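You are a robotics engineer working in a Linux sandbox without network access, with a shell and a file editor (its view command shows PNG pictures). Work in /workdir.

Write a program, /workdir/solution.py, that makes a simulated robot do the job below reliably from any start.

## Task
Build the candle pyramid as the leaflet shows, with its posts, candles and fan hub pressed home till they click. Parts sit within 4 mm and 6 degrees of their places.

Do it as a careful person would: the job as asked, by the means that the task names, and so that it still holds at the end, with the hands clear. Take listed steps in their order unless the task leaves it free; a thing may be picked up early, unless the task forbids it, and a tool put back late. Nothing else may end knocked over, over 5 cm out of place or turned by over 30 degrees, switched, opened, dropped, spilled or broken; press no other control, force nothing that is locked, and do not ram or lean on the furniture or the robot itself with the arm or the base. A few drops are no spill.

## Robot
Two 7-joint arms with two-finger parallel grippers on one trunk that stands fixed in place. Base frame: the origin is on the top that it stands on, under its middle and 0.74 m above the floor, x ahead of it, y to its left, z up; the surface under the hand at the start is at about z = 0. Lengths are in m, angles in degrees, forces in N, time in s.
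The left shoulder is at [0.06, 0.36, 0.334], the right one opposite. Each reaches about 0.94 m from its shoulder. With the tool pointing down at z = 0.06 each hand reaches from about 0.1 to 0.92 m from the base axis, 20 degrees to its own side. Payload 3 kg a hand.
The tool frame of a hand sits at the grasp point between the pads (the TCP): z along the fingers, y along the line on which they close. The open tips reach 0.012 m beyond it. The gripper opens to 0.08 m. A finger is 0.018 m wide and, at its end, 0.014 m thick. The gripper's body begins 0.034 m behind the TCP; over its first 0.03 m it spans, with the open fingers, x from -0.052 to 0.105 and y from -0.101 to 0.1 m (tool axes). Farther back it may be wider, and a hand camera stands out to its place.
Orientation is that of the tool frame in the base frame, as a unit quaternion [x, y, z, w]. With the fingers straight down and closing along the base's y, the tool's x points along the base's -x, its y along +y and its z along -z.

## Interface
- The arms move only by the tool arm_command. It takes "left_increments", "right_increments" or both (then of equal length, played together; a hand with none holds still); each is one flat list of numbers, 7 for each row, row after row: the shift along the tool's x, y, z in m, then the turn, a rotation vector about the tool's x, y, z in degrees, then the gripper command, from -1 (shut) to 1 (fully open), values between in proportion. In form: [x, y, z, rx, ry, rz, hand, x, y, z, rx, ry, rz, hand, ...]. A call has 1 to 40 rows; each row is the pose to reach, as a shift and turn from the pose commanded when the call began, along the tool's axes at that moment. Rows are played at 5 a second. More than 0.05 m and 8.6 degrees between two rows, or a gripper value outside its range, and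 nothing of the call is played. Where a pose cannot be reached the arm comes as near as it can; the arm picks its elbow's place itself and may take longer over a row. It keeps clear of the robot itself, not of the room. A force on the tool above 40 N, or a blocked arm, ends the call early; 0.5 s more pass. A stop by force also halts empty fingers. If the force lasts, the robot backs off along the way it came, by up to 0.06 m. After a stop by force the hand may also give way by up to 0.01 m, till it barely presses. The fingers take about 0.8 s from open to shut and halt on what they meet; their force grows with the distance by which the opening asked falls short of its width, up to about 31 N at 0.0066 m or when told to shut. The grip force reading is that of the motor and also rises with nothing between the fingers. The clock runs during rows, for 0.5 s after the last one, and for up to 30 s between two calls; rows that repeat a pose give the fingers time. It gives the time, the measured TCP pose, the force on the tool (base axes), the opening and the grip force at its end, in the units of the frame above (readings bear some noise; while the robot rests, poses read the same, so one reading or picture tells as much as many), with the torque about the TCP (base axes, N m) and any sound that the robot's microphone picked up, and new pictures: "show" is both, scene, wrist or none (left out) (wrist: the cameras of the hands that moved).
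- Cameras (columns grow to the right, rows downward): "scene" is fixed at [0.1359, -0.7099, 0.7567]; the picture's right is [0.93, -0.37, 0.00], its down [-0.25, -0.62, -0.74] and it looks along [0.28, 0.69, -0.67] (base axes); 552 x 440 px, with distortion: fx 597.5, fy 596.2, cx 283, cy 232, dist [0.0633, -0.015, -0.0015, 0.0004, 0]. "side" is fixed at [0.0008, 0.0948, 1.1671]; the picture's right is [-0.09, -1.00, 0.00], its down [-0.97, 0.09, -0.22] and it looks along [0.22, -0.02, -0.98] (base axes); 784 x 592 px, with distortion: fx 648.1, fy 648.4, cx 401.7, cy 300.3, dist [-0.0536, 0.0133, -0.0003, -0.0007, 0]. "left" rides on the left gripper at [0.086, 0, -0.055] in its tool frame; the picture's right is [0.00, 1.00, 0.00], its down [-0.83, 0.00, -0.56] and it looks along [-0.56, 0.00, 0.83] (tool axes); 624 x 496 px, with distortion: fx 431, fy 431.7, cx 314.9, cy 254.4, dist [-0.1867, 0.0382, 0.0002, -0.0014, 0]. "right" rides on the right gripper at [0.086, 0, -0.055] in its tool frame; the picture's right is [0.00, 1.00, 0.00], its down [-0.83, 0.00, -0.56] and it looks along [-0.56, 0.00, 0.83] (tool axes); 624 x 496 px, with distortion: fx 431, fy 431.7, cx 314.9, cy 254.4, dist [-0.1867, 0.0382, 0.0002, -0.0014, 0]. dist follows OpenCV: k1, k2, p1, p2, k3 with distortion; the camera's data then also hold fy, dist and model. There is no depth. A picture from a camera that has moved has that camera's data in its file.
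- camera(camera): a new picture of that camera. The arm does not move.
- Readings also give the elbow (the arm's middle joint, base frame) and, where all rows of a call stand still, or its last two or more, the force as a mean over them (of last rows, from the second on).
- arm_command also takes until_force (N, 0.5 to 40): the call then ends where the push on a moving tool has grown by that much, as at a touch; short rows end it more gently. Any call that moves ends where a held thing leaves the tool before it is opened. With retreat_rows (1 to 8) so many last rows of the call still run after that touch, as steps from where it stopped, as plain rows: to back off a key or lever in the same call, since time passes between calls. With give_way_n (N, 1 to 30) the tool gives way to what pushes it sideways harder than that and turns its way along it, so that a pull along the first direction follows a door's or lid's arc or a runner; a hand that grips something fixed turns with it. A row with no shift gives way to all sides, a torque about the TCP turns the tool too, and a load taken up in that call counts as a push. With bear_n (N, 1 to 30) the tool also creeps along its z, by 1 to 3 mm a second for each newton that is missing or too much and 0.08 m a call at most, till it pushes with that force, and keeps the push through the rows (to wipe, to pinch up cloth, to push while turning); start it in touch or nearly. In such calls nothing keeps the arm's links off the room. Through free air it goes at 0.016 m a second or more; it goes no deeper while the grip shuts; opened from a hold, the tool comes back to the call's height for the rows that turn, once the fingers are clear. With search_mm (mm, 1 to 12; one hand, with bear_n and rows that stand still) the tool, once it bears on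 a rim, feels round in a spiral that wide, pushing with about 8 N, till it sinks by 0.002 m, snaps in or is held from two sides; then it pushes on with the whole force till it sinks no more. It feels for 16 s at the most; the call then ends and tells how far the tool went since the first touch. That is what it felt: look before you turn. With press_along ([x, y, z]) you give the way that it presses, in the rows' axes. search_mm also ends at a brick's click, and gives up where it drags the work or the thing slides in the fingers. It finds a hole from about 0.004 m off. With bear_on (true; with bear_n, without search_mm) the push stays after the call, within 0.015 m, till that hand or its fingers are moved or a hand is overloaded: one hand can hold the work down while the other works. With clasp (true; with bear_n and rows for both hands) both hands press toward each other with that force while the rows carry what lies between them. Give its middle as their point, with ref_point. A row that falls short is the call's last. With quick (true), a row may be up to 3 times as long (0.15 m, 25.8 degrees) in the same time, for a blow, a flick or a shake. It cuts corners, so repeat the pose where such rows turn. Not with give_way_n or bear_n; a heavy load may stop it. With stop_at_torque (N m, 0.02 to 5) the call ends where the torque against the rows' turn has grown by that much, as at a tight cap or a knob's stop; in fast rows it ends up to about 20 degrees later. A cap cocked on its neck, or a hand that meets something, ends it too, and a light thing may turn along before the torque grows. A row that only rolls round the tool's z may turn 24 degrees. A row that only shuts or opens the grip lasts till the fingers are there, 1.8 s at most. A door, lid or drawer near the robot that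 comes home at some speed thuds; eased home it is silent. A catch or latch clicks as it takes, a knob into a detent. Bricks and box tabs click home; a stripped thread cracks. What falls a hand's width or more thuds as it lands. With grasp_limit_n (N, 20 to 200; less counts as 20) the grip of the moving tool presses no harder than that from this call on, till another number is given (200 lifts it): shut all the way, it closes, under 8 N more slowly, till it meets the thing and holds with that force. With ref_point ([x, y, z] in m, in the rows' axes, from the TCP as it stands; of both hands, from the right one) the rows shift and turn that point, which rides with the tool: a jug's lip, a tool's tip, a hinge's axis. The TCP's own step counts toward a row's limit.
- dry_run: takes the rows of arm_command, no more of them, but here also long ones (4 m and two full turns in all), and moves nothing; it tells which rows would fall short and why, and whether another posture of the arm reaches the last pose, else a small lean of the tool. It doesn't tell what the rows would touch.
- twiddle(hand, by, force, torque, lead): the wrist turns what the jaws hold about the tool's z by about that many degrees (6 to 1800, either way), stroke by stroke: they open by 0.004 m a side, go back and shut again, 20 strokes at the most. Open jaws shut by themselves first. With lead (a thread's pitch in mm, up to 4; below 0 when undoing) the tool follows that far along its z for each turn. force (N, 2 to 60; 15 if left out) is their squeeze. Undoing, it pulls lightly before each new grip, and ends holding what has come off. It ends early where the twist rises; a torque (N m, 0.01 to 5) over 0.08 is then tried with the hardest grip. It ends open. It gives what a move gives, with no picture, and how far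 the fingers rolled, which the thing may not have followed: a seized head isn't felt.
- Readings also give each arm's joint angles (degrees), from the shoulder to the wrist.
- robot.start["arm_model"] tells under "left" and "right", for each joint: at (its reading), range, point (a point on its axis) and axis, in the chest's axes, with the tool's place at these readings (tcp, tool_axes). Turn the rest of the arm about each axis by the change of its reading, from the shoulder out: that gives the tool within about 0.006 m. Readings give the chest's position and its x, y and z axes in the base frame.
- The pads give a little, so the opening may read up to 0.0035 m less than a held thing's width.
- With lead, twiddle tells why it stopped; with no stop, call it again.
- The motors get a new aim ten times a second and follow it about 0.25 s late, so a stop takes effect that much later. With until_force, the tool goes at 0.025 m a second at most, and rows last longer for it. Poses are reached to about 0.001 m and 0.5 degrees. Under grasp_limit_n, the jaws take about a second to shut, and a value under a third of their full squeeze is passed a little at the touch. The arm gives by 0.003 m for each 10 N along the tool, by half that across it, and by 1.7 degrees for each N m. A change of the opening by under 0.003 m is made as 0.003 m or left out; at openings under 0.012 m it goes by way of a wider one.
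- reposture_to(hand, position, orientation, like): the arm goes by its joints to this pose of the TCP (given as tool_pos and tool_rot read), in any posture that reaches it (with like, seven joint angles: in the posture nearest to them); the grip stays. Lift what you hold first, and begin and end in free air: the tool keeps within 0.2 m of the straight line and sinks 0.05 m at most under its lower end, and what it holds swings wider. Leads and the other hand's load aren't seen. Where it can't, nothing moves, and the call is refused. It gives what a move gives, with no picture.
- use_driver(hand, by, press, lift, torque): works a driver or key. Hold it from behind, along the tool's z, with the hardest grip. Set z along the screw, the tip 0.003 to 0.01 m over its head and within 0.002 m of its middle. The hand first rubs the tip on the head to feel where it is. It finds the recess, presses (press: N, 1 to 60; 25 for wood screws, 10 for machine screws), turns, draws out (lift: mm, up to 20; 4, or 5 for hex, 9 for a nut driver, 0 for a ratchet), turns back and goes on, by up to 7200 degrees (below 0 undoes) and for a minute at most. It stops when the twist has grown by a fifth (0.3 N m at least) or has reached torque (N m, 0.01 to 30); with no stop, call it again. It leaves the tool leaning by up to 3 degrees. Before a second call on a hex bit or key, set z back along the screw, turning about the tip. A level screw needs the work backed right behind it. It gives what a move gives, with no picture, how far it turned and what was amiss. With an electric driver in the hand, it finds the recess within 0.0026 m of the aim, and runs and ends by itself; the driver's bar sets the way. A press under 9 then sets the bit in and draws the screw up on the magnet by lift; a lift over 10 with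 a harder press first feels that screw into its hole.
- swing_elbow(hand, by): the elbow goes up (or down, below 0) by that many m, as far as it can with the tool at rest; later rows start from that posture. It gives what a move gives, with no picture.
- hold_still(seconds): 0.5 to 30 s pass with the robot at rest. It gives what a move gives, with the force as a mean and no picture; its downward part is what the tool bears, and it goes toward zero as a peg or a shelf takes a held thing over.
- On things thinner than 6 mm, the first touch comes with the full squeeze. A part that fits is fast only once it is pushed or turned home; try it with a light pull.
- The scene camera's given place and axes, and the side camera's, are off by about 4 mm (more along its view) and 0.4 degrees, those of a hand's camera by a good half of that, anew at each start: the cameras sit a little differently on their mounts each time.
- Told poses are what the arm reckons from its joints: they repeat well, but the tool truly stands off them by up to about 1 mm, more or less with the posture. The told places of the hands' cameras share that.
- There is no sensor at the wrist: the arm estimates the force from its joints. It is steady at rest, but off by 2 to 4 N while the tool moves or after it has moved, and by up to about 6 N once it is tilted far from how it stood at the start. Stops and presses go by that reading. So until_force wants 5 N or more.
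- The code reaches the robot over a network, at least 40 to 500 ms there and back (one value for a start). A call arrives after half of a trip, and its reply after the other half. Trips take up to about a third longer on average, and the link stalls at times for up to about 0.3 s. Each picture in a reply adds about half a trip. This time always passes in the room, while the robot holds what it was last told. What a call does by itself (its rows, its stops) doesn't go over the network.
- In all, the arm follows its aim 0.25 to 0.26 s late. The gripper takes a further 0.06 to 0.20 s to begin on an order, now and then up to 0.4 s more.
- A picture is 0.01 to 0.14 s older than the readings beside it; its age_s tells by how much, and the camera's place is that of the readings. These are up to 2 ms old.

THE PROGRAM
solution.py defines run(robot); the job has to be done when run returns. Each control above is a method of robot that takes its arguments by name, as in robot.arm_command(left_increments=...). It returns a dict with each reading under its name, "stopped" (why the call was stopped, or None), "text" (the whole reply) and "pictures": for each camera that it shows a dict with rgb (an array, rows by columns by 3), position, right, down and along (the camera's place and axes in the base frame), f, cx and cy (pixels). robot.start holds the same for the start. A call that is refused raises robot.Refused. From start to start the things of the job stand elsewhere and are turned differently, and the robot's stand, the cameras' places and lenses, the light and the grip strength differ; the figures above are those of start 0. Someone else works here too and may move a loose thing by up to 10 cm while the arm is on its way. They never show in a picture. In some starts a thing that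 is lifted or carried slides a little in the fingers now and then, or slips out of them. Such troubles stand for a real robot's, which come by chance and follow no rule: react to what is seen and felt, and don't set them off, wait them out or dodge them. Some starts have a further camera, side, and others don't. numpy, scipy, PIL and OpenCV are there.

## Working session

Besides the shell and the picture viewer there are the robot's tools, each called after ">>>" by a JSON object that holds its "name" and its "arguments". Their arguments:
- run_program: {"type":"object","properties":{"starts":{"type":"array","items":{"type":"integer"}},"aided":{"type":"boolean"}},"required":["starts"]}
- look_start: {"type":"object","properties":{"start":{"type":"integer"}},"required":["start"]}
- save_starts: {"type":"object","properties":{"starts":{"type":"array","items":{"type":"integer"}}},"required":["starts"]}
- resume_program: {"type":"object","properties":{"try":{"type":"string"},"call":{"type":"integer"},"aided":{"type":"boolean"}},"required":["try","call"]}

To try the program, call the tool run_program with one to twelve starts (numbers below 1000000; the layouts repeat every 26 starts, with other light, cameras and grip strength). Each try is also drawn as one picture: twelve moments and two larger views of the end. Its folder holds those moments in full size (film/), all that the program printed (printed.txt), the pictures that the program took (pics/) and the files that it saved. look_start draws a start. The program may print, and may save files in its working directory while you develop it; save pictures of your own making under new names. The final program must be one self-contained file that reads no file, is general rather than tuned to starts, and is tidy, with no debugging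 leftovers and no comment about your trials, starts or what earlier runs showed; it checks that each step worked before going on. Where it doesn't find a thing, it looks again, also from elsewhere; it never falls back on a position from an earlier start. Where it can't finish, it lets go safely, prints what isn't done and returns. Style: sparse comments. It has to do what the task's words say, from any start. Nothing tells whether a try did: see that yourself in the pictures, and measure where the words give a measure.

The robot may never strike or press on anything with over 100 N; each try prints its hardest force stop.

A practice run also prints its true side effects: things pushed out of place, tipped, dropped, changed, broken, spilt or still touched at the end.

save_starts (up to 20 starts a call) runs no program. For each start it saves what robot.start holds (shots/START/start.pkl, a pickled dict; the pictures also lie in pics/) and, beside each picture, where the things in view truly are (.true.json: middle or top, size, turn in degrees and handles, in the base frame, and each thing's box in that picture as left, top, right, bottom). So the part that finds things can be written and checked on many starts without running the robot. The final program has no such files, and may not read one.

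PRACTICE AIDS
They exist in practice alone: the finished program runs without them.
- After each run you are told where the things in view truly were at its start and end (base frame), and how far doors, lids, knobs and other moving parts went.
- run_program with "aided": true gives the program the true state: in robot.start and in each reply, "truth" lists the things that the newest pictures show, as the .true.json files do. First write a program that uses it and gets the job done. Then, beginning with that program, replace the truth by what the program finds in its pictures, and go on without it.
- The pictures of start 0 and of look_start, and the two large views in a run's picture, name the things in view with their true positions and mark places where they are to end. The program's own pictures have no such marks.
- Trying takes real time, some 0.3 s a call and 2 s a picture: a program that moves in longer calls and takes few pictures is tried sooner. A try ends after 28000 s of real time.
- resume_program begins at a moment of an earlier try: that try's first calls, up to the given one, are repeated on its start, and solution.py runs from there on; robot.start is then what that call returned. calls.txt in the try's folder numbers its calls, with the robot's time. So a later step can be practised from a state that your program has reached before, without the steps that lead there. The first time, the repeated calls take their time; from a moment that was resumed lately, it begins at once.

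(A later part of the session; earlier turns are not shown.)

```bash
cd /workdir && cat src/a_geom.py src/b_shapes.py; cat dev/hooks.py
```

```text
"""Builds the candle pyramid: turntable, posts, bridge, candles, hub and vanes, in the leaflet's order."""
import contextlib
import heapq
import itertools
from dataclasses import dataclass, field
from functools import cached_property, lru_cache

import cv2
import numpy as np
from scipy import ndimage
from scipy.optimize import linear_sum_assignment
from scipy.spatial import ConvexHull, cKDTree
from scipy.spatial.transform import Rotation

MM = 1e-3
HANDS = ("left", "right")
UP = np.array([0.0, 0.0, 1.0])


class Setback(Exception):
    """A step did not work out; it may be tried again."""


# ---------------------------------------------------------------- rigid motions

def shift(x=0.0, y=0.0, z=0.0):
    pose = np.eye(4)
    pose[:3, 3] = x, y, z
    return pose


def rigid(rotation, position=(0, 0, 0)):
    pose = shift(*position)
    pose[:3, :3] = rotation
    return pose


def turn(axis, degrees):
    return rigid(Rotation.from_euler(axis, degrees, degrees=True).as_matrix())


def from_twist(twist):
    return rigid(Rotation.from_rotvec(twist[3:]).as_matrix(), twist[:3])


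def to_twist(pose):
    return np.r_[pose[:3, 3], Rotation.from_matrix(pose[:3, :3]).as_rotvec()]


def inv(pose):
    return np.linalg.inv(pose)


def apply(pose, points):
    return np.asarray(points) @ pose[:3, :3].T + pose[:3, 3]


def dot(a, b):
    return np.einsum("...i,...i", a, b)


def norm(vectors):
    return np.sqrt(dot(vectors, vectors))


def unit(vectors):
    vectors = np.asarray(vectors, float)
    return vectors / np.maximum(norm(vectors), 1e-12)[..., None]


def apart(a, b):
    """Distance in metres and angle in degrees between two poses."""
    twist = to_twist(inv(a) @ b)
    return norm(twist[:3]), np.degrees(norm(twist[3:]))


def tilt_of(pose):
    return np.degrees(np.arccos(np.clip(pose[2, 2], -1, 1)))


def bearing(vector):
    return np.degrees(np.arctan2(vector[1], vector[0]))


def righted(pose, pivot=(0, 0, 0)):
    """The pose after the least turn about one of its own points that sets its z upright."""
    axis = unit(np.cross(pose[:3, 2], UP)) * np.radians(tilt_of(pose))
    rotation = Rotation.from_rotvec(axis).as_matrix() @ pose[:3, :3]
    return rigid(rotation, apply(pose, pivot) - rotation @ np.asarray(pivot, float))


# ---------------------------------------------------------------- shapes

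def circle(radius, sides, x=0.0, y=0.0, phase=0.0):
    angles = np.radians(phase) + np.arange(sides) * 2 * np.pi / sides
    return np.c_[x + radius * np.cos(angles), y + radius * np.sin(angles)]


def level(outline, z):
    return np.c_[outline, np.full(len(outline), float(z))]


def oblong(x0, x1, y0, y1):
    return np.array([(x0, y0), (x1, y0), (x1, y1), (x0, y1)], float)


class Shape:
    """A body drawn in millimetres: edges for fitting, convex solids for hiding, a skin for clearance."""

    def __init__(self, spacing=1.5, grain=3.0):
        self.spacing, self.grain = spacing * MM, grain * MM
        self.edge_rows, self.hulls, self.skin_rows = [], [], []

    def edge(self, a, b, normal_a, normal_b, paint):
        count = max(1, round(norm(b - a) / self.spacing))
        for k in range(count):
            point = a + (b - a) * (k + 0.5) / count
            self.edge_rows.append(np.r_[point, (b - a) / count, normal_a, normal_b, PAINTS.index(paint)])

    def cover(self, a, b, c, d, paint):
        along, across = (np.linspace(0, 1, 2 + int(max(norm(p - q), norm(r - s)) / self.grain * 1.5))
                         for p, q, r, s in ((a, b, c, d), (a, d, b, c)))
        s, t = (grid.reshape(-1, 1) for grid in np.meshgrid(along, across))
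        self.skin_rows.append(level((a + s * (b - a)) * (1 - t) + (d + s * (c - d)) * t, PAINTS.index(paint)))

    def loft(self, rings, paint):
        rings = np.array(rings) * MM
        closed = np.concatenate([rings[:1] * 0 + rings[0].mean(0), rings, rings[:1] * 0 + rings[-1].mean(0)])
        after = np.roll(closed, -1, axis=1)
        normals = unit(np.cross(after[1:] - closed[:-1], closed[1:] - after[:-1]))
        for i, j in np.ndindex(normals.shape[:2]):
            self.cover(closed[i, j], after[i, j], after[i + 1, j], closed[i + 1, j], paint)
            if i > 0:
                self.edge(closed[i, j], after[i, j], normals[i - 1, j], normals[i, j], paint)
            if 0 < i < len(normals) - 1 and normals[i, j - 1] @ normals[i, j] < 0.9999:
                self.edge(closed[i, j], closed[i + 1, j], normals[i, j - 1], normals[i, j], paint)
        for low, high in zip(rings, rings[1:]):
            if norm(low.mean(0) - high.mean(0)) > 1e-6:
                self.hulls.append(np.r_[low, high])
        return self

    def lathe(self, profile, paint, sides=20, x=0.0, y=0.0):
        return self.loft([level(circle(r, sides, x, y), z) for r, z in profile], paint)

    def prism(self, outline, z0, z1, paint, pose=np.eye(4)):
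        return self.loft([apply(pose, level(outline, z)) for z in (z0, z1)], paint)

    def mark(self, outline, z, paint):
        """A patch of another colour on an upward face, such as the mouth of a hole."""
        ring = level(outline, z) * MM
        self.skin_rows.append(level(0.75 * ring + 0.25 * ring.mean(0), PAINTS.index(paint)))
        for a, b in zip(ring, np.roll(ring, -1, axis=0)):
            self.edge(a, b, UP, unit(np.cross(b - a, UP)) * 1e-3 - UP, paint)
        return self

    def join(self, other, pose):
        rows, turned = np.array(other.edge_rows), pose[:3, :3].T
        self.edge_rows += list(np.c_[apply(pose, rows[:, :3]), rows[:, 3:12] @ np.kron(np.eye(3), turned), rows[:, 12]])
        self.hulls += [apply(pose, hull) for hull in other.hulls]
        return self

    @cached_property
    def edges(self):
        rows = np.array(self.edge_rows)
        return rows[:, 0:3], rows[:, 3:6], rows[:, 6:9], rows[:, 9:12], rows[:, 12].astype(int)

    @cached_property
    def planes(self):
        solids = [np.unique(ConvexHull(points).equations.round(6), axis=0) for points in self.hulls]
        return np.vstack(solids), np.cumsum([0] + [len(solid) for solid in solids[:-1]])

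    @cached_property
    def corners(self):
        return np.vstack(self.hulls)

    @cached_property
    def middle(self):
        return (self.corners.min(0) + self.corners.max(0)) / 2

    @cached_property
    def radius(self):
        return norm(self.corners - self.middle).max()

    @cached_property
    def skin(self):
        points = np.r_[self.corners, np.vstack(self.skin_rows)[:, :3]]
        return points[np.unique(np.floor(points / self.grain), axis=0, return_index=True)[1]]

    @cached_property
    def painted(self):
        """Points of the skin that have a telling colour, as x, y, z and paint; small patches are well represented."""
        rows = np.vstack(self.skin_rows)
        rows = rows[rows[:, 3] < PAINTS.index("table")]
        rows = rows[np.unique(np.floor(rows / self.grain), axis=0, return_index=True)[1]]
        share = np.bincount(rows[:, 3].astype(int))[rows[:, 3].astype(int)] ** -0.6
        return rows[np.argsort(np.random.default_rng(0).exponential(size=len(rows)) / share)]

    def hides(self, eye, points, swell):
        """Which lines of sight from the eye to the points pass through the body, grown by swell."""
        hidden = shaded(np.r_[self.middle, self.radius + swell][None], eye, points)
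        if hidden.any():
            planes, starts = self.planes
            slope = (points[hidden] - eye) @ planes[:, :3].T + 1e-12
            passage = (swell - planes[:, :3] @ eye - planes[:, 3]) / slope
            enter = np.maximum.reduceat(np.where(slope < 0, passage, 0), starts, axis=1)
            leave = np.minimum.reduceat(np.where(slope > 0, passage, 1), starts, axis=1)
            hidden[hidden] = (np.maximum(enter, 0) < np.minimum(leave, 1)).any(1)
        return hidden


# log(red / green) and log(green / blue) of each material less those of the table, and their spreads
COLOURS = {"pine": (0.135, 0.21, 0.04, 0.07), "walnut": (0.265, 0.1, 0.055, 0.065), "red": (0.64, -0.08, 0.2, 0.09),
           "green": (-0.42, 0.1, 0.16, 0.14), "white": (-0.025, -0.1, 0.018, 0.035), "brass": (0.1, 0.56, 0.08, 0.13),
           "table": (0, 0, 0.015, 0.022), "shade": (0.04, 0.075, 0.018, 0.03), "floor": (0.025, -0.055, 0.013, 0.025)}
PAINTS = (*COLOURS, "dark", "any")
POST_HOLES = circle(60, 3, phase=90)
CANDLE_HOLES = circle(82, 3, phase=30)
HUB_HEIGHT = 0.1895
HUB_SLOTS = [turn("z", 60 * k) @ shift(23 * MM, 0, 18 * MM) for k in range(6)]
HOLDER_SLOTS = [turn("z", side) @ shift(18 * MM, y * MM, 24 * MM) for side in (90, -90) for y in (-70, 0, 70)]
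STORES = {"post": ("rack", [shift(x, 0, 0.01) for x in (-0.05, 0, 0.05)]), "vane": ("holder", HOLDER_SLOTS),
          "candle": ("rack", [shift(x, -0.05, 0.01) for x in (-0.05, 0, 0.05)]),
          "turntable": ("rack", [shift(0, 0.08, 0.004)])}


def base_shape():
    shape = Shape(2.5, 6).lathe([(100.6, 0), (101.7, 3.5), (101.7, 18.3), (100.9, 20.7), (99.5, 22)], "walnut", 80)
    for x, y in POST_HOLES:
        shape.mark(circle(5, 24, x, y), 22, "dark")
    for x, y in CANDLE_HOLES:
        shape.mark(circle(8.3, 32, x, y), 22.4, "dark").mark(circle(16.1, 48, x, y), 22.4, "brass")
    return shape.mark(circle(4.3, 16), 22.3, "dark").mark(circle(8, 24), 22.3, "any")


def turntable_shape():
    shape = Shape().lathe([(2.2, 0), (3, 1), (3, 22)], "any", 12).lathe([(44, 22), (44, 26)], "white", 64)
    shape.lathe([(6.5, 26), (6.5, 124)], "walnut", 16).lathe([(2.9, 124), (2.9, 198.5), (2, 200)], "any", 12)
    for x, y in circle(28, 3):
        shape.lathe([(11.5, 32), (1.5, 86)], "green", 12, x, y)
    return shape


def post_shape():
    return Shape().lathe([(2.8, 0), (4, 1.2), (4, 12), (7.9, 12), (7.9, 24.5), (5.4, 28), (7.8, 34), (6.5, 42.5),
                          (6.5, 107.5), (7.8, 115), (5.4, 120), (7.9, 125), (7.9, 137), (3, 137), (3, 147.3),
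                          (1.8, 148.8)], "pine", 16)


def candle_shape():
    return Shape().lathe([(5.8, 0), (7, 1.5), (7, 68.5), (2, 78)], "red", 16).lathe([(0.8, 78), (0.8, 82.5)], "any", 6)


def bridge_shape():
    shape = Shape().prism(circle(17, 12), 8, 22, "walnut").mark(circle(3.8, 20), 20.3, "dark")
    arm = np.array([(0, -12), (65.5, -9.7), (70.5, -6), (70.5, 6), (65.5, 9.7), (0, 12)])
    for x, y in POST_HOLES:
        shape.prism(arm, 0, 8, "walnut", turn("z", bearing((x, y)))).mark(circle(3.5, 16, x, y), 6.8, "any")
    return shape


def hub_shape():
    shape = Shape().prism(circle(35.8, 6, phase=30), 0, 18, "red")
    for k in range(6):
        shape.mark(apply(turn("z", 60 * k), level(oblong(19.9, 26.1, -3.1, 3.1), 0))[:, :2], 17.1, "dark")
    return shape.lathe([(7, 18), (7, 37.7), (3.2, 42), (4.9, 47), (1.1, 54)], "any", 16)


def vane_shape():
    shape = Shape(1.0, 2).prism(oblong(-5, 9.9, -6, 6), 0, 15, "pine")
    shape.prism(oblong(-2.9, 2.9, -2.9, 2.9), -11.5, 0, "pine")
    angles = np.radians(np.linspace(0, 103, 7))
    half = np.r_[np.c_[80 + 12 * np.cos(angles), 11.5 + 12 * np.sin(angles)], [(9.9, 5.4)]]
    shape.spacing = 2 * MM
    return shape.prism(np.r_[half[::-1] * (1, -1), half], -1.3, 1.3, "pine", shift(z=8) @ turn("x", 30))


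def rack_shape():
    return Shape(4, 6).prism(oblong(-74, 74, -74, 124), 0, 22, "pine").mark(circle(3.6, 16, 0, 80), 22, "dark")


def holder_shape():
    shape = Shape(3, 4).prism(oblong(-95, 95, -28, 28), 0, 24, "pine")
    for slot in HOLDER_SLOTS:
        shape.mark(oblong(-2.9, 2.9, -2.9, 2.9) + slot[:2, 3] / MM, 24, "dark")
    return shape


def leaflet_shape():
    return Shape(8, 10).loft([level(oblong(-212, 212, y, y + 2), z) for y, z in ((0, 3), (150, 260))], "white")


def mast_shape():
    shape = Shape(50, 8).lathe([(50, 0), (50, 80)], "any").prism(oblong(-110, 75, -24, 24), 80, 110, "any")
    return shape.loft([level(circle(23, 12, x), z) for x, z in ((0, 110), (-165, 900))], "any")


SHAPES = {"base": base_shape(), "turntable": turntable_shape(), "post": post_shape(), "candle": candle_shape(),
          "bridge": bridge_shape(), "hub": hub_shape(), "vane": vane_shape(), "rack": rack_shape(),
          "holder": holder_shape(), "leaflet": leaflet_shape(), "mast": mast_shape()}
# the hand as the robot keeps it clear of itself, in balls (x, y, z, radius), and the room that it leaves round them
PALM = np.array([(0, y, -0.08, 0.055) for y in (-0.07, 0, 0.07)] + [(0.085, 0, -0.066, 0.035)])
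BERTH = 0.02


def hand_boxes(opening):
    """The hand's half on the tool's +y side as boxes (x0, x1, y0, y1, z0, z1) in millimetres, the finger first."""
    gap = opening / 2 / MM
    return np.array([(-8.8, 8.8, gap, gap + 14.5, -23, 11.5), (-10.5, 10.5, gap + 4, gap + 30, -34, -23),
                     (-21, 21, -101, 101, -110, -34), (-52, -20, -17, 17, -82, -43), (73, 113, -22, 22, -85, -46),
                     (20, 90, -12, 12, -102, -64), (-47, 47, -88, 88, -160, -108)])


@lru_cache(maxsize=None)
def fingers_shape(millimetres):
    shape = Shape(50, 4)
    for (x0, x1, y0, y1, z0, z1), side in itertools.product(hand_boxes(millimetres * MM)[:2], (0, 180)):
        shape.loft([apply(turn("z", side), level(oblong(x0 - k, x1 + k, y0, y1 + 8 * k), z))
                    for z, k in ((z0, 2), (z1, 0))], "any")
    return shape
# ---- development hooks
import pickle, time, sys, traceback
np.set_printoptions(precision=1, suppress=True, linewidth=200)
_LOG = open('log.txt', 'w'); _ROOM = [None]; _N = [0]; _FITS = []
def tw(p): t = to_twist(p); return np.r_[t[:3] * 1000, np.degrees(t[3:])]
def ps(p): return f"{p[:3,3]*1000} {Rotation.from_matrix(p[:3,:3]).as_euler('ZYX',degrees=True)}"
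def log(*a):
    print('%6.1f c%d' % (_ROOM[0].reply['t'] if _ROOM[0] else 0, _CALLS[0]), *a, file=_LOG, flush=True)
_CALLS = [0]; _SEEN = set()
class _Spy:
    def __init__(s, r): s._r = r; s.start = r.start; s.Refused = r.Refused
    def __getattr__(s, n):
        f = getattr(s._r, n)
        def g(**k):
            try: out = f(**k)
            except s.Refused as e:
                _CALLS[0] += 1; log('REFUSED', n, str(e)[:150], np.array(k.get('like', []))); raise
            _CALLS[0] += 1
            if out.get('stopped') or out.get('heard'):
                h = k.get('hand') or ('left' if 'left_increments' in k else 'right')
                log('   !', n, str(out.get('stopped'))[:70], 'heard', out.get('heard'), 'F', out.get(h + '_force'), 'z', out.get(h + '_tool_pos', [0] * 3)[2])
            for w in ('leant', 'hardest'):
                if w in out.get('text', '') and out['text'][out['text'].index(w):][:90] not in _SEEN: _SEEN.add(out['text'][out['text'].index(w):][:90]); log('   TEXT', out['text'][max(0, out['text'].index(w) - 40):][:160].replace('\n', ' '))
            s.last = out
            return out
        return g
_room_init = Room.__init__
def _ri(self, robot):
    _room_init(self, _Spy(robot)); _ROOM[0] = self
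Room.__init__ = _ri
def _pic(shot):
    return dict(hand=shot.hand, rgb=shot.rgb, position=shot.told[:3, 3], right=shot.told[:3, 0], down=shot.told[:3, 1], along=shot.told[:3, 2], f=shot.focal[0], fy=shot.focal[1], cx=shot.centre[0], cy=shot.centre[1], dist=shot.dist, balls=shot.balls, width=shot.width, offset=shot.lens.offset, table=shot.lens.table, truth=shot.truth, joints=shot.joints)
_snap = Arm.snap
def _sn(self):
    shot = _snap(self); shot.n = _N[0]; _N[0] += 1; shot.hand = self.hand; shot.joints = self.joints; shot.width = float(self.reading('gripper_width')); shot.truth = self.room.robot.last.get('truth')
    d = _pic(shot); d['rgb'] = cv2.imencode('.png', shot.rgb, [cv2.IMWRITE_PNG_COMPRESSION, 1])[1]
    pickle.dump(d, open('s%03d.pkl' % shot.n, 'wb'))
    log('snap', shot.n, self.hand[0], 'res', tw(inv(self.aim) @ shot.tool), 'q', np.degrees(self.joints).round().astype(int))
    return shot
Arm.snap = _sn
_fit = fit; _PEND = []
def _name(sh): return next((k for k, v in SHAPES.items() if v is sh), None) or getattr(sh, 'parts', None)
def fit(shape, pose, shots, spread, frame=None, reaches=(24, 8), blockers=()):
    r = _fit(shape, pose, shots, spread, frame, reaches, blockers)
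    _PEND.append((shape, pose, shots, spread, frame, reaches, blockers, r)); del _PEND[:-80]
    return r
_NAMES = {'pyramid base': 'base', 'tree turntable': 'turntable', 'three-armed bridge': 'bridge', 'fan hub': 'hub', 'turned post': 'post', 'candle': 'candle', 'fan vane': 'vane'}
def _record(who, thing, before, extra=''):
    if not _PEND: return
    shape, pose, shots, spread, frame, reaches, blockers, r = next((p for p in _PEND if p[-1].pose is thing.pose), None) or max(_PEND, key=lambda p: p[-1].quality)
    _FITS.append(dict(shape=_name(shape), pose=pose, shots=[s.n for s in shots], spread=spread, frame=frame, reaches=reaches, blockers=[(_name(a), b) for a, b in blockers], out=r.pose, q=r.quality, who=who, kind=thing.kind, before=before, all=[(p[-1].quality, p[-1].pose) for p in _PEND]))
    pickle.dump(_FITS, open('fits.pkl', 'wb'))
    log('  f%d' % (len(_FITS) - 1), who, thing.kind, [s.n for s in shots], 'q%.2f' % r.quality, '' if r.pose is thing.pose else 'REJECTED', 'd', tw(inv(before) @ r.pose), '->', extra or ps(r.pose))
_refit = refit
def refit(room, thing, *a, **k):
    _PEND.clear(); before = thing.pose; r = _refit(room, thing, *a, **k); _record(sys._getframe(1).f_code.co_name, thing, before); return r
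_check_hold = check_hold
def check_hold(arm, shot):
    _PEND.clear(); thing = arm.load; before = thing.pose; r = _check_hold(arm, shot)
    pad = apply(arm.hold, np.array(PARTS[thing.kind].pad.point) * MM) * 1000; z = -arm.hold[:3, 2]
    _record('hold', thing, before, 'pad %s pitch %.1f roll %.1f w %.1f' % (pad, np.degrees(np.arctan2(z[0], z[2])), np.degrees(np.arcsin(z[1])), shot.width * 1000)); return r
def _trace(name, tell):
    f = globals()[name]
    def g(*a, **k):
        log(name, tell(*a, **k)); return f(*a, **k)
    globals()[name] = g
_trace('take', lambda thing, c: 'TAKE %s %s cost %.1f grasp %s open %.0f to %s' % (thing.kind, c.arm.hand, c.cost, ps(c.grasp.offered), c.grasp.opening * 1000, c.place and c.place.seat and c.place.seat.kind))
_trace('put', lambda arm, c: 'PUT %s cost %.1f %s' % (arm.load.kind, c.cost, ps(c.place.pose)))
_ho = offset_from; _LAST = [None]
def offset_from(arm, place):
    if _LAST[0] != _CALLS[0]: log('     off', tw(inv(place.pose) @ arm.measured @ arm.hold), 'F', arm.reading('force'), 'w %.1f' % (arm.reading('gripper_width') * 1000))
    _LAST[0] = _CALLS[0]; return _ho(arm, place)
def _si(self, *a):
    Exception.__init__(self, *a); log('SETBACK', *a)
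Setback.__init__ = _si
_run = run
def run(robot):
    t = time.process_time()
    try: _run(robot)
    finally: log('END cpu %.0f' % (time.process_time() - t), _mem(), [t.kind[0] for t in _ROOM[0].things if t.done])
_join = Shape.join
def _jo(self, other, pose):
    self.parts = getattr(self, 'parts', []) + [(next(k for k, v in SHAPES.items() if v is other), pose)]
    return _join(self, other, pose)
Shape.join = _jo
_cal = calibrate
def calibrate(lens, *a):
    r = _cal(lens, *a); log('calibrate q%.2f' % r.quality, np.round(np.array(r.per_shot) * 100), ps(r.pose), 'lens', np.round(tw(lens.offset), 2).tolist()); return r
_survey = survey
def survey(room):
    _survey(room)
    log('MEM', _mem()); log('survey missing', missing(room), [t.kind for t in room.things if t.lost])
    pickle.dump((room.fence, room.bare), open('fence.pkl', 'wb'))
    pickle.dump([(t.kind, t.pose, t.seat and t.seat.kind) for t in room.things], open('room.pkl', 'wb'))
_adv = advance
def advance(room, kind):
    st = dict(things=[(t.kind, t.pose, room.things.index(t.seat) if t.seat else None, t.done, t.lost, list(t.tried)) for t in room.things],
              arms=[(a.lens.offset, a.lens.table, a.aim, a.opening, room.things.index(a.load) if a.load else None, a.hold) for a in room.arms], reply={k: v for k, v in room.reply.items() if k != 'pictures'})
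    _STATES[_CALLS[0]] = st; pickle.dump(_STATES, open('states.pkl', 'wb'))
    if _CALLS[0] > 1300: globals()['PATIENCE'] = 0; log('CAP')
    return _adv(room, kind)
_STATES = {}
_trace('find_again', lambda room, t: 'FIND %s %s' % (t.kind, ps(t.pose)))
def _mem():
    import resource
```

```bash
cd /workdir && cat src/c_vision.py src/d_search.py; cat dev/lg.sh dev/st.py dev/t_plan.py dev/t_why.py dev/t_vs.py dev/ed.py
```

```text
# ---------------------------------------------------------------- pictures

MOUNT = rigid(np.c_[(0, 1, 0), unit((-0.8269, 0, -0.5623)), unit((-0.5623, 0, 0.8269))], (0.0857, 0, -0.0543))


@dataclass
class Lens:
    """What is learnt about one camera: how it sits on its mount and how it renders the table's colour."""
    offset: np.ndarray = field(default_factory=lambda: np.eye(4))
    table: np.ndarray = None

    def learn_table(self, shots):
        tones = np.vstack([shot.tones[:360:4, ::4].reshape(-1, 3) for shot in shots])
        tones = tones[tones[:, 0] > np.percentile(tones[:, 0], 30)]
        counts, a, b = np.histogram2d(*tones[:, 1:].T, 100, [(-0.3, 0.5), (-0.2, 0.6)])
        i, j = np.unravel_index(ndimage.gaussian_filter(counts, (2, 4)).argmax(), counts.shape)
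        self.table = np.median(tones[norm(tones[:, 1:] - (a[i], b[j])) < 0.05], axis=0).astype(np.float32)


class Shot:
    def __init__(self, picture, lens):
        self.rgb, self.lens = picture["rgb"], lens
        axes = np.c_[picture["right"], picture["down"], picture["along"]]
        self.told = rigid(Rotation.from_matrix(axes).as_matrix(), picture["position"])
        self.tool = self.told @ inv(MOUNT)
        self.focal = np.array([picture["f"], picture.get("fy", picture["f"])])
        self.centre = np.array([picture["cx"], picture["cy"]])
        self.dist = np.array(picture.get("dist", np.zeros(5)), float)
        self.size = np.array(self.rgb.shape[1::-1])
        self.blockers, self.balls = [], np.zeros((0, 4))

    @property
    def pose(self):
        return self.told @ self.lens.offset

    @property
    def eye(self):
        return self.pose[:3, 3]

    def project(self, points):
        pose = self.pose
        local = (points - pose[:3, 3]) @ pose[:3, :3]
        depth = np.maximum(local[..., 2], 1e-4)
        x, y = np.clip(local[..., 0] / depth, -2, 2), np.clip(local[..., 1] / depth, -2, 2)
        k1, k2, p1, p2, k3 = self.dist
        r2 = x * x + y * y
        gain = 1 + r2 * (k1 + r2 * (k2 + r2 * k3))
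        return self.centre + self.focal * np.stack([x * gain + 2 * p1 * x * y + p2 * (r2 + 2 * x * x),
                                                    y * gain + p1 * (r2 + 2 * y * y) + 2 * p2 * x * y], -1)

    def frames(self, pixels, margin=3):
        return ((pixels > margin) & (pixels < self.size - 1 - margin)).all(-1)

    @property
    def tones(self):
        """Log brightness and the two log colour ratios, which shading leaves alone."""
        r, g, b = cv2.split(np.log(cv2.GaussianBlur(self.rgb.astype(np.float32), (0, 0), 0.7) + 12))
        return np.dstack([(r + 2 * g + b) / 4, r - g, g - b])

    @cached_property
    def signal(self):
        """Colour channels scaled to their grain, in which edges are looked for."""
        r, g, b = cv2.split(cv2.GaussianBlur(self.rgb.astype(np.float32), (0, 0), 0.6))
        channels = np.dstack([(r + 2 * g + b) / 4, r - g, (r + g) / 2 - b])
        grain = np.median(np.abs(channels[2:] - channels[:-2]), axis=(0, 1))
        return channels / np.hypot(grain, (1.5, 0.7, 0.9)).astype(np.float32)

    @cached_property
    def paints(self):
        """For each pixel, how likely it shows each of the paints."""
        light, a, b = cv2.split(self.tones - self.lens.table)
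        odds = np.dstack([(1 + (((a - a0) / da) ** 2 + ((b - b0) / db) ** 2) / 6) ** -4
                          for a0, b0, da, db in COLOURS.values()])
        odds[..., PAINTS.index("white")] *= light > -0.6
        odds /= odds.sum(-1, keepdims=True) + 0.02
        return np.dstack([odds, np.clip(-2 * light - 1.2, 0, 1), np.ones_like(light)]).astype(np.float16)

    def open_view(self, blockers):
        """A mask of the pixels that show neither the robot nor any of the given shapes."""
        mask = np.ones(self.rgb.shape[:2], np.float32)
        solids = [apply(pose, hull) for shape, pose in [*blockers, *self.blockers] for hull in shape.hulls]
        round_ = unit(np.random.default_rng(0).normal(size=(80, 3)))
        for points in solids + [ball[:3] + 1.1 * ball[3] * round_ for ball in self.balls]:
            points = points[unit(points - self.eye) @ self.pose[:3, 2] > 0.3]
            if len(points) > 2:
                cv2.fillConvexPoly(mask, cv2.convexHull(self.project(points).round().astype(np.int32)), 0)
        return cv2.erode(mask, np.ones((3, 3)), borderValue=0)


def sample(image, pixels):
    image, pixels = np.asarray(image, np.float32), np.asarray(pixels, np.float32)
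    return cv2.remap(image, pixels[..., 0], pixels[..., 1], cv2.INTER_LINEAR, borderMode=cv2.BORDER_REPLICATE)


def shaded(balls, eye, points):
    """Which lines of sight from the eye to the points pass through one of the balls."""
    rays, centres = points - eye, balls[:, :3] - eye
    share = np.clip(rays @ centres.T / dot(rays, rays)[:, None], 0, 1)
    return (norm(share[..., None] * rays[:, None] - centres) < balls[:, 3]).any(1)


def value_at(image, pixels, layers):
    column, row = np.moveaxis(np.clip(pixels.round().astype(int), 0, np.array(image.shape[1::-1]) - 1), -1, 0)
    return image[row, column, layers]


# ---------------------------------------------------------------- fitting shapes to edges

def outline(shape, pose, shot, blockers):
    """Points of the shape's edges that the shot should show, with their pixels, normals, weights and paints."""
    points, tangents, first, second, paints = shape.edges
    eye = apply(inv(pose), shot.eye)
    front_a, front_b = (((eye - points) * normals).sum(1) > 0 for normals in (first, second))
    bend = (first * second).sum(1)
    rim = (front_a != front_b) & (front_a | (bend > -0.99))
    keep = np.flatnonzero(rim | (front_a & front_b & (bend < 0.3)))
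    placed = apply(pose, points[keep])
    keep = keep[shot.frames(shot.project(placed)) & ~shaded(shot.balls, shot.eye, placed)]
    outward = unit(first[keep] + second[keep])
    clear = np.where(bend[keep, None] < -0.99, 2.2 * first[keep], 0.3 * outward) * MM
    seen = ~shape.hides(eye, points[keep] + clear, -0.05 * MM)
    keep, outward = keep[seen], outward[seen]
    for other, where in [*blockers, *shot.blockers]:
        seen = ~other.hides(apply(inv(where), shot.eye), apply(inv(where) @ pose, points[keep]), 0.6 * MM)
        keep, outward = keep[seen], outward[seen]
    pixels, ahead, beside = (shot.project(apply(pose, points[keep] + step))
                             for step in (0, tangents[keep], outward * 0.2 * MM))
    normals = unit(ahead - pixels)[:, ::-1] * (1, -1)
    normals *= np.where(((beside - pixels) * normals).sum(1) < 0, -1, 1)[:, None]
    weights = np.minimum(norm(ahead - pixels) / 3, 1) * np.where(rim[keep], 1, 0.4)
    return apply(pose, points[keep]), pixels, normals, weights, paints[keep]


class Scan:
    """Edge strength along the normals of a shape's outline, and how the outline moves with the shape."""

    def __init__(self, shape, pose, shots, frame, reach, blockers=()):
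        self.step = 0.5 if reach <= 8 else 1.0
        self.offsets = np.arange(-reach, reach + self.step / 2, self.step)
        parts = [self.along_normals(shot, frame, *outline(shape, pose, shot, blockers)) for shot in shots]
        self.owner = np.concatenate([np.full(len(part[0]), k) for k, part in enumerate(parts)])
        self.weights, self.slope, self.support, self.motion, self.lens_motion = map(np.concatenate, zip(*parts))

    def along_normals(self, shot, frame, points, pixels, normals, weights, paints):
        if not len(points):
            return weights, *np.zeros((2, 0, len(self.offsets))), *np.zeros((2, 0, 6))
        lines = pixels[:, None] + normals[:, None] * self.offsets[:, None]
        across, along = normals[:, None], normals[:, None, ::-1] * (1, -1)
        change = sum(sample(shot.signal, lines + k * along + across * 0.75)
                     - sample(shot.signal, lines + k * along - across * 0.75) for k in (-1.5, 0, 1.5)) / 3
        drift = sample(shot.signal, lines + along * 1.5) - sample(shot.signal, lines - along * 1.5)
        slope = norm(change)
        support = slope ** 2 / (slope ** 2 + 2 * norm(drift) ** 2 + 16)
        support *= (slope / (ndimage.maximum_filter1d(slope, int(4 / self.step) + 1) + 1e-6)) ** 2
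        support *= 0.3 + 0.7 * value_at(shot.paints, lines - across * 2, paints[:, None])
        gradient = np.stack([((shot.project(points + 1e-4 * axis) - pixels) * normals).sum(1) / 1e-4
                             for axis in np.eye(3)], 1)
        own, lens = (np.c_[gradient @ f[:3, :3], np.cross(points - f[:3, 3], gradient) @ f[:3, :3]]
                     for f in (frame, shot.pose))
        return weights, slope, support, own, -lens

    def search(self, start, spread):
        """The best twist within the spread, by sampling ever more narrowly round the best samples."""
        rng = np.random.default_rng(0)
        rows = rng.permutation(len(self.weights))[:350]
        motion, weights = self.motion[rows] * spread / self.step, self.weights[rows] / self.weights[rows].sum()
        samples = rng.normal(size=(1500, 6)) * rng.uniform(0.2, 1.3, (1500, 1))
        for blur in np.geomspace(len(self.offsets) / 14, 1.0, 6):
            support = np.pad(ndimage.gaussian_filter1d(self.support[rows], blur), ((0, 0), (1, 1)))
            columns = np.clip((samples @ motion.T + support.shape[1] / 2).astype(int), 0, support.shape[1] - 1)
            score = support[np.arange(len(rows)), columns] @ weights
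            score *= np.exp(-0.006 * ((samples + start / spread) ** 2).sum(1))
            best = samples[np.argsort(-score)[:40]]
            a, b, c = rng.integers(0, 40, (3, 700))
            samples = np.r_[best, best[a // 2] + rng.uniform(0.1, 0.8, (700, 1)) * (best[b] - best[c])]
        return best[0] * spread

    def matches(self, expected, width):
        """For each normal, the offset of the likeliest edge near the expected one, and its support."""
        left, middle, right = self.slope[:, :-2], self.slope[:, 1:-1], self.slope[:, 2:]
        peak = (middle > left) & (middle >= right)
        offsets = self.offsets[1:-1] + peak * self.step * (left - right) / (2 * (left - 2 * middle + right) - 1e-9)
        score = peak * self.support[:, 1:-1] * np.exp(-0.5 * ((offsets - expected[:, None]) / width) ** 2)
        pick = np.arange(len(score)), score.argmax(1)
        return offsets[pick], score[pick]

    def solve(self, motion, start, spread, widths):
        twist = np.zeros(len(spread))
        for width in widths:
            offsets, support = self.matches(motion @ twist, width)
            weighted = motion.T * (self.weights * support * 0.5)
            twist = np.linalg.solve(weighted @ motion + np.diag(spread ** -2.0),
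                                    weighted @ offsets - start / spread ** 2)
        return twist


@dataclass
class Fit:
    pose: np.ndarray
    quality: float = 0.0
    per_shot: tuple = (0.0,)
    evidence: float = 0.0  # grows with the length of the outline that is found


def leeway(xy, z, tilt, yaw):
    """Standard deviations, given in millimetres and degrees, as a twist."""
    return np.r_[np.array([xy, xy, z]) * MM, np.radians([tilt, tilt, yaw])]


def fit(shape, pose, shots, spread, frame=None, reaches=(24, 8), blockers=()):
    """Refines a pose, known to the spread in the frame's axes, until the shape's edges lie on the pictures'."""
    if frame is None:
        frame = shift(*apply(pose, shape.middle))
    twist, moved = np.zeros(6), pose
    if not shots:
        return Fit(pose)
    for reach in (*reaches, 4, 3):
        scan = Scan(shape, moved, shots, frame @ shift(*twist[:3]), reach, blockers)
        if scan.weights.sum() < 8:
            return Fit(pose, 0.0, (0.0,) * len(shots))
        if reach > 4:
            step = scan.search(twist, spread * min(1, reach / reaches[0]))
        else:
            step = scan.solve(scan.motion, twist, spread, (2, 1.5, 1, 1) if reach == 4 else (1, 0.8, 0.8))
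        twist = twist + step
        moved = frame @ from_twist(twist) @ inv(frame) @ pose
    support = scan.matches(scan.motion @ step, 1.2)[1] * scan.weights
    per_shot = [support[scan.owner == k].sum() / max(scan.weights[scan.owner == k].sum(), 8) for k in range(len(shots))]
    return Fit(moved, support.sum() / scan.weights.sum(), tuple(per_shot), support.sum() - 0.25 * scan.weights.sum())


def calibrate(lens, base, shots, blockers=()):
    """Finds the camera's true seat on its mount from several views of the base; returns the base's fit."""
    shape = SHAPES["base"]
    seen = [fit(shape, base, [shot], leeway(5, 4, 0.5, 2), blockers=blockers) for shot in shots]
    good = [(shot, inv(shot.pose) @ found.pose) for shot, found in zip(shots, seen) if found.quality > 0.35]
    if len(good) < 3:
        return Fit(base)
    spread = np.r_[leeway(20, 0.4, 0.03, 10), leeway(3, 3, 0.3, 0.3)]
    shots, before, rows, gaps = [shot for shot, _ in good], lens.offset, [], []
    for shot, relative in good:
        turned = shot.pose[:3, :3]
        rows.append(np.c_[np.eye(3), -turned] / MM)
        gaps.append(((shot.pose @ relative)[:3, 3] - base[:3, 3]) / MM)
    rough = np.linalg.lstsq(np.vstack([*rows, np.diag(1 / spread[[0, 1, 2, 6, 7, 8]])]),
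                            np.r_[np.concatenate(gaps), np.zeros(6)], rcond=None)[0]
    lens.offset = before @ shift(*rough[3:])
    pose = rigid(righted(good[0][0].pose @ good[0][1])[:3, :3], base[:3, 3] + rough[:3])
    for reach, widths in ((8, (4, 3, 2)), (4, (2, 1.5, 1)), (3, (1, 0.8, 0.8))):
        frame = shift(*pose[:3, 3])
        scan = Scan(shape, pose, shots, frame, reach, blockers)
        start = np.r_[0, 0, pose[2, 3], np.cross(UP, pose[:3, 2]), to_twist(lens.offset)]
        step = scan.solve(np.c_[scan.motion, scan.lens_motion], start, spread, widths)
        pose, lens.offset = frame @ from_twist(step[:6]) @ inv(frame) @ pose, lens.offset @ from_twist(step[6:])
    return fit(shape, pose, shots, leeway(1, 0.1, 0.01, 1), reaches=(), blockers=blockers)


# ---------------------------------------------------------------- searching the table

def resting(kind, pitch=0.0, roll=0.0, yaw=0.0):
    pose = turn("y", pitch) @ turn("x", roll) @ turn("z", yaw)
    return shift(z=-apply(pose, SHAPES[kind].corners)[:, 2].min()) @ pose


# the ways in which each thing can lie on the table, with the turn after which it looks the same again
RESTS = {
    "leaflet": [(turn("z", yaw), 90) for yaw in (45, 135, 225, 315)],
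    "base": [(np.eye(4), 120)], "rack": [(np.eye(4), 180)], "holder": [(np.eye(4), 180)],
    "turntable": [(np.eye(4), 120)] + [(resting("turntable", pitch, 0, yaw), 360)
                                       for pitch in (27.8, 103.4) for yaw in (0, 30, 60, 90)],
    "bridge": [(np.eye(4), 120), (resting("bridge", 180), 120)],
    "hub": [(np.eye(4), 60), (resting("hub", 90), 360), (resting("hub", 129.7), 360)],
    "post": [(resting("post", 90), 360)], "candle": [(resting("candle", 90), 360), (np.eye(4), 1)],
    "vane": [(resting("vane", 10.8, -30), 360)],
}
# turns after which a thing looks nearly the same
TWINS = {"vane": [shift(z=0.016) @ turn("x", 180)], "post": [shift(z=0.149) @ turn("x", 180)],
         "candle": [shift(z=0.073) @ turn("x", 180)], "bridge": [shift(z=0.022) @ turn("y", 180)],
         "base": [turn("z", 120), turn("z", 240)], "rack": [shift(y=0.05) @ turn("z", 180)], "holder": [turn("z", 180)]}


class Chart:
    """The paints that several pictures agree on, in level layers over the table, with known things left out."""

    def __init__(self, shots, blockers, cell):
        self.shots, self.cell, self.layers = shots, cell, {}
        self.masks = [shot.open_view(blockers) for shot in shots]
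        spots = np.array([shot.eye - shot.pose[:3, 2] * shot.eye[2] / min(shot.pose[2, 2], -0.4) for shot in shots])
        low, high = np.maximum(spots[:, :2].min(0) - 0.36, (-0.1, -1.2)), spots[:, :2].max(0) + 0.36
        self.grid = np.stack(np.meshgrid(*map(np.arange, low, high, (cell, cell)), [0.0], indexing="ij"), -1)[:, :, 0]

    def layer(self, height, paint):
        index = round(height / self.cell / 2.5)
        if (index, paint) not in self.layers:
            total, count = 0.03, 0.1
            for shot, mask in zip(self.shots, self.masks):
                pixels = shot.project(self.grid + UP * index * self.cell * 2.5)
                seen = sample(mask, pixels)
                total, count = total + seen * sample(shot.paints[..., paint], pixels), count + seen
            self.layers[index, paint] = np.pad(total / count, 60, constant_values=0.3)
        return self.layers[index, paint]

    def probes(self, shape, pose):
        """Points that should show a paint of the shape and points round it that should not, with their weights."""
        rng, rows = np.random.default_rng(0), np.c_[apply(pose, shape.painted[:, :3]), shape.painted[:, 3]]
        inside = rows[:90]
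        outside = rng.choice(rows, 4000) + np.c_[3 * self.cell * unit(rng.normal(size=(4000, 2))), np.zeros((4000, 2))]
        outside = outside[cKDTree(rows[:, :2]).query(outside[:, :2])[0] > 1.7 * self.cell][:60]
        return np.r_[level(inside, 1 / len(inside)), level(outside, -1 / len(outside))]

    def guesses(self, kind, rests, least):
        """Poses at which the colours suggest such a thing, the likeliest first."""
        shape, (rows, columns), found = SHAPES[kind], self.grid.shape[:2], []
        for rest, period in rests:
            rest = shift(*-apply(rest, shape.middle)[:2] * (kind != "bridge")) @ rest
            probes = self.probes(shape, rest)
            maps = [self.layer(z, int(paint)) for _, _, z, paint, _ in probes]
            best, best_yaw = np.full((2, rows, columns), -1, np.float32)
            for yaw in np.arange(0, period, np.clip(np.degrees(1.6 * self.cell / norm(probes[:, :2]).max()), 3, 10)):
                score = np.zeros((rows, columns), np.float32)
                steps = (apply(turn("z", yaw), probes[:, :3])[:, :2] / self.cell).round().astype(int) + 60
                for values, (i, j), weight in zip(maps, steps, probes[:, 4]):
                    cv2.scaleAdd(values[i:i + rows, j:j + columns], weight, score, score)
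                best_yaw[score > best], best = yaw, np.maximum(score, best)
            for i, j in np.argwhere((best == ndimage.maximum_filter(best, 9)) & (best > least)):
                found.append((best[i, j], shift(*self.grid[i, j]) @ turn("z", best_yaw[i, j]) @ rest))
        return sorted(found, key=lambda guess: -guess[0])


def oddities(shot, paints, known):
    """For each pixel and each of the paints, how far it shows there without any known thing accounting for it."""
    slope = sum(dot(change, change) for change in np.gradient(shot.signal, axis=(0, 1)))
    edges = (slope / (slope + 8)) ** 2
    for shape, pose in known:
        for pixel in outline(shape, pose, shot, [])[1].round().astype(int):
            cv2.circle(edges, pixel.tolist(), 5, 0, -1)
    busy = np.clip(5 * cv2.GaussianBlur(edges, (0, 0), 4) - 0.15, 0, 1)
    free = np.dstack([shot.open_view([pair for pair in known if paint in pair[0].painted[:, 3] or pair[0].radius > 0.2])
                      for paint in paints])
    odd = shot.paints[..., paints] * np.maximum(free, 0.8 * busy[..., None])
    return np.maximum(odd, 0.2 * (1 - shot.open_view(known))[..., None])


def stray_guesses(shape, shots, known, spot):
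    """Poses near a spot, however tilted or raised, in which a thing would account for odd patches of its paints."""
    rng, points = np.random.default_rng(0), shape.painted[:70, :3] - shape.middle
    paints, layers = np.unique(shape.painted[:70, 3].astype(int), return_inverse=True)
    maps = [ndimage.gaussian_filter(oddities(shot, paints, known), (1.5, 1.5, 0)) for shot in shots]

    def seen(places, layer):
        return np.mean([value_at(odd, shot.project(places), layer) for shot, odd in zip(shots, maps)], axis=0)

    def merit(poses):
        places = points @ poses[..., :3, :3].swapaxes(-1, -2) + poses[..., None, :3, 3]
        return (seen(places, layers) ** 2 * (places[..., 2] > -0.003)).mean(-1)

    def jolts(count, size):
        motions = np.tile(np.eye(4), (count, 1, 1))
        motions[:, :3, :3] = Rotation.from_rotvec(rng.normal(0, size / shape.radius, (count, 3))).as_matrix()
        motions[:, :3, 3] = rng.normal(0, 0.6 * size, (count, 3))
        return motions

    seeds = np.c_[spot[:2] + rng.uniform(-0.3, 0.3, (600000, 2)), 0.25 * rng.random(600000) ** 2]
    seeds = seeds[np.argsort(-np.max([seen(seeds, layer) for layer in range(len(paints))], axis=0))[:500]]
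    poses = jolts(20000, 1.0)
    poses[:, :3, 3] = rng.choice(seeds, len(poses)) - times(poses[:, :3, :3], rng.choice(points, len(poses)))
    poses = poses[np.argsort(-merit(poses))[:100]]
    for size in np.geomspace(0.012, 0.002, 25):
        options = np.concatenate([poses[:, None], poses[:, None] @ jolts(24, size)], axis=1)
        poses = options[np.arange(len(poses)), merit(options).argmax(1)]
    found = []
    for pose in poses[np.argsort(-merit(poses))[:(merit(poses) > 0.15).sum()]]:
        if not any(np.less(apart(pose, other), (0.008, 25)).all() for other in found):
            found.append(pose)
    return [pose @ shift(*-shape.middle) for pose in found]
#!/bin/bash
# lg.sh RUN [from_t] [to_t]
d=$(ls -d /workdir/runs/*_start$1 /workdir/runs/$1 2>/dev/null | tail -1)
awk -v a=${2:-0} -v b=${3:-99999} '$1>=a && $1<=b' $d/log.txt | sed -E 's/ +/ /g; s/\[ /[/g; s/ \]/]/g; s/arm_command stopped in //; s/\((left|right) hand\): the force on the tool changed by as.* heard/FORCE/; s/-?0\.( |\])/0\1/g' | cut -c1-170
import sys; sys.path.insert(0,'/workdir/dev')
from viz import *
class Fake:
    def __init__(s,st): s.start=pickle.load(open(f'/workdir/shots/{st%26}/start.pkl','rb'))
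def state(run,call):
    S=ld(run,'states'); c=max(k for k in S if k<=call); st=S[c]
    room=Room(Fake(int(run.split('start')[1]))); room.floor=0; room.reply=dict(st['reply'])
    if os.path.exists(f'/workdir/runs/{run}/fence.pkl'): room.fence,room.bare=ld(run,'fence')
    room.things=[Thing(k,p,None,d,l,tr) for k,p,s,d,l,tr in st['things']]
    for t,row in zip(room.things,st['things']): t.seat=None if row[2] is None else room.things[row[2]]
    for a,(off,tab,aim,op,load,hold) in zip(room.arms,st['arms']):
        a.lens.offset,a.lens.table,a.aim,a.opening,a.hold=off,tab,aim,op,hold; a.load=None if load is None else room.things[load]
    return room
def setq(arm,q):
    arm.room.reply[arm.hand+'_joint angles']=np.degrees(q); p=arm.chain.tool(q); arm.aim=p
    arm.room.reply[arm.hand+'_tool_pos']=p[:3,3]; arm.room.reply[arm.hand+'_tool_rot']=Rotation.from_matrix(p[:3,:3]).as_quat()
from st import *
def room_of(L):
    room=Room(Fake(L)); room.things=[]; room.floor=0; T=truth(L)
    for k,p,seat in pickle.load(open(f'/workdir/dev/rooms/{L}.pkl','rb')):
        t=Thing(k,p,seat and room.the(seat))
        if k=='vane' and not seat:
            _,c,yaw,tilt=min((x for x in T if x[0]==k),key=lambda x:norm(x[1]-t.middle))
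            if tilt in(32,150):
                p=turn('z',yaw)@(resting('vane',10.8,-30) if tilt==32 else resting('vane',5.4,150)); t.pose=shift(*(t.middle-apply(p,t.shape.middle))[:2])@p
        room.things.append(t)
    g=np.array([(x,y,0) for x in np.arange(.05,.8,.042) for y in np.arange(-.55,.55,.042)])+(0,room.the('base').pose[1,3],0); room.bare=g[np.minimum(norm(g-(.04,.36,0)),norm(g-(.04,-.36,0)))>.17]
    for a in room.arms: setq(a,PARKED)
    return room
def go(arm,pose,q):
    g=arm.chain.nearest(pose,q); t=time.time(); r=g is not None and arm.route(g)
    if g is not None: setq(arm,g)
    return '' if r and time.time()-t<3 else '(slow)' if r else '(NOWAY)'
def tell(c,kind):
    G=c.grasp.shut; pitch=np.degrees(np.arctan2(-G[2,0],-G[2,2]))
    return ' %s%.1f'%(c.arm.hand[0],c.cost)+('/%d'%round(pitch) if abs(pitch)>1 else '')+('r' if kind=='vane' and G[1,1]>0 else '')
def pick(room,th,c):
    arm=c.arm; o=tell(c,th.kind)
    if not arm.other.load: o+=go(arm.other,arm.other.chain.tool(PARKED),PARKED)
    room.reply[arm.hand+'_gripper_width']=c.grasp.opening
    tool=th.pose@c.grasp.offered; o+=go(arm,tool@shift(z=-APPROACH),c.joints); q=arm.chain.nearest(shift(z=0 if arm.other.load else LIFT)@tool,arm.joints); setq(arm,q)
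    arm.load,arm.hold=th,inv(c.grasp.shut); room.reply[arm.hand+'_gripper_width']=c.grasp.width-MM; arm.errand=c
    if arm.other.load:
        g=arm.other; g.load=None; setq(g,g.chain.nearest(g.aim@shift(z=-APPROACH),g.joints)); o+=go(g,g.chain.tool(PARKED),PARKED)
    return o
def do(room,th,pl):
    c=plan_fetch(room,th,pl); arm=c.arm
    if arm is None or len(th.tried)>5: room.things.remove(th); return ' NONE'
    o=pick(room,th,c); th.seat=None
    if not c.place:
        for n,c in enumerate(itertools.islice((c for c in takeovers(arm.other,th,pl) if hands_clear(arm.hold,arm.width,c.grasp)),6)):
            if m:=plan_meeting(arm,c.grasp): break
        else: arm.load=None; room.things.remove(th); return o+' NOMEET'
        c.joints=m[2]; o+=' @%d%s'%(n,(m[0][:3,3]*100).round().astype(int))+go(arm,m[0],m[1]); th.pose=m[0]@arm.hold; o+=pick(room,th,c); arm=c.arm
    p=Planner(arm,th).to_put(arm.hold,[c.place]); o+=go(arm,shift(z=hover_height(c.place))@c.place.pose@c.grasp.shut,p.joints); arm.load=None
    th.pose,th.seat=c.place.pose,c.place.seat; th.done=th.seat is room.the(PARTS[th.kind].seat)
    if not th.done: o+='>'; th.tried+=[np.eye(4)]*2
    return o
if __name__=='__main__':
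  for L in ([int(a) for a in sys.argv[1:]] or sorted(int(f.split('/')[-1][:-4]) for f in glob.glob('/workdir/dev/rooms/*.pkl'))):
    room=room_of(L); t=time.time(); o=''
    for kind in PARTS:
        o+=' |'+kind[:2]
        while any(not x.done for x in room.all(kind)):
            t1=time.time(); d=do(room,*((h,[]) if kind=='turntable' and (h:=hemmed_in(room)) else next_pair(room,kind))); o+=d
            if os.environ.get("V"): print(d,"%.0fs"%(time.time()-t1),flush=True)
    print(L,'%.0fs'%(time.time()-t),o,flush=True)
from t_plan import *
def built(L,upto):
    room=room_of(L)
    for kind,part in PARTS.items():
        if kind==upto: return room
        for th,slot in zip(room.all(kind),part.slots): th.seat=room.the(part.seat); th.pose=th.seat.pose@slot; th.done=True
if __name__=='__main__':
  for a in sys.argv[1:]:
    L,kind=a.split(':'); room=built(int(L),kind); part=PARTS[kind]; print('==',a,'base',ps(room.the('base').pose),'leaflet',ps(room.the('leaflet').pose))
    th=room.all(kind)[0]; G=[g for g in grasps(th,part.pad)]
    for slot in part.slots:
        pl=free_places(room,kind,room.the(part.seat),[slot]); o=''
        for arm in room.arms:
            P=Planner(arm,th); c,g=min(((g.cost+P.to_put(inv(g.shut),pl).cost,g) for g in G if g.cost<6),key=lambda x:x[0]); o+=' %s %.1f (g %.1f)'%(arm.hand[0],c,g.cost)
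        print('hole',pl[0].pose[:2,3],o)
    for th in room.all(kind):
        o=''
        for arm in room.arms:
            P=Planner(arm,th); best=(np.inf,0)
            for g in grasps(th,part.pad):
                if g.cost<best[0]: best=min(best,(g.cost+P.to_take(g)[0],g.cost))
            o+=' %s %.1f (g %.1f)'%(arm.hand[0],*best)
        print('part',ps(th.pose),o)
import re,glob,sys,numpy as np
rows=[]
for f in sorted(sum((glob.glob(f'/workdir/runs/{r}_*/log.txt') for r in sys.argv[1:]),[])):
    L=open(f).read().splitlines()
    for i,l in enumerate(L):
        if 'TAKE vane' not in l: continue
        g=[np.array(x.split(),float) for x in re.findall(r'\[([^\]]*)\]',l)]
        ct=None; res=None; ev=''
        for m in L[i+1:i+16]:
            if '_there vane' in m: ct=m
            if '!' in m and ct: ev+='L' if 'left the tool' in m else 'F'
            if 'hold vane' in m or 'SETBACK' in m: res=m; break
        if not ct or not res: continue
        p=[np.array(x.split(),float) for x in re.findall(r'\[([^\]]*)\]',ct)][-2:]
        if abs(p[1][2])<8: continue
        calls=int(res.split()[1][1:])-int(ct.split()[1][1:])
        sk=(g[1][2]+360)%360-180
        rows.append((round(abs(sk)),'%s %5s yaw %4.0f pit %4.0f gz %.1f vz %.1f calls %2d %2s %s'%(f.split('/')[-2].replace('start',''),l.split()[0],g[1][0],g[1][1],g[0][2],p[0][2],calls,ev,re.sub(' +',' ',res.split('->')[-1].split('SETBACK')[-1]))))
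for r in sorted(rows): print(*r)
def sub(f,a,b):
    f='/workdir/src/'+f; s=open(f).read(); assert s.count(a)==1,(f,a,s.count(a)); open(f,'w').write(s.replace(a,b))
def span(f,a,b,new):
    f='/workdir/src/'+f; s=open(f).read(); i=s.index(a); j=s.index(b,i+1) if b else len(s); open(f,'w').write(s[:i]+new+s[j:])
```

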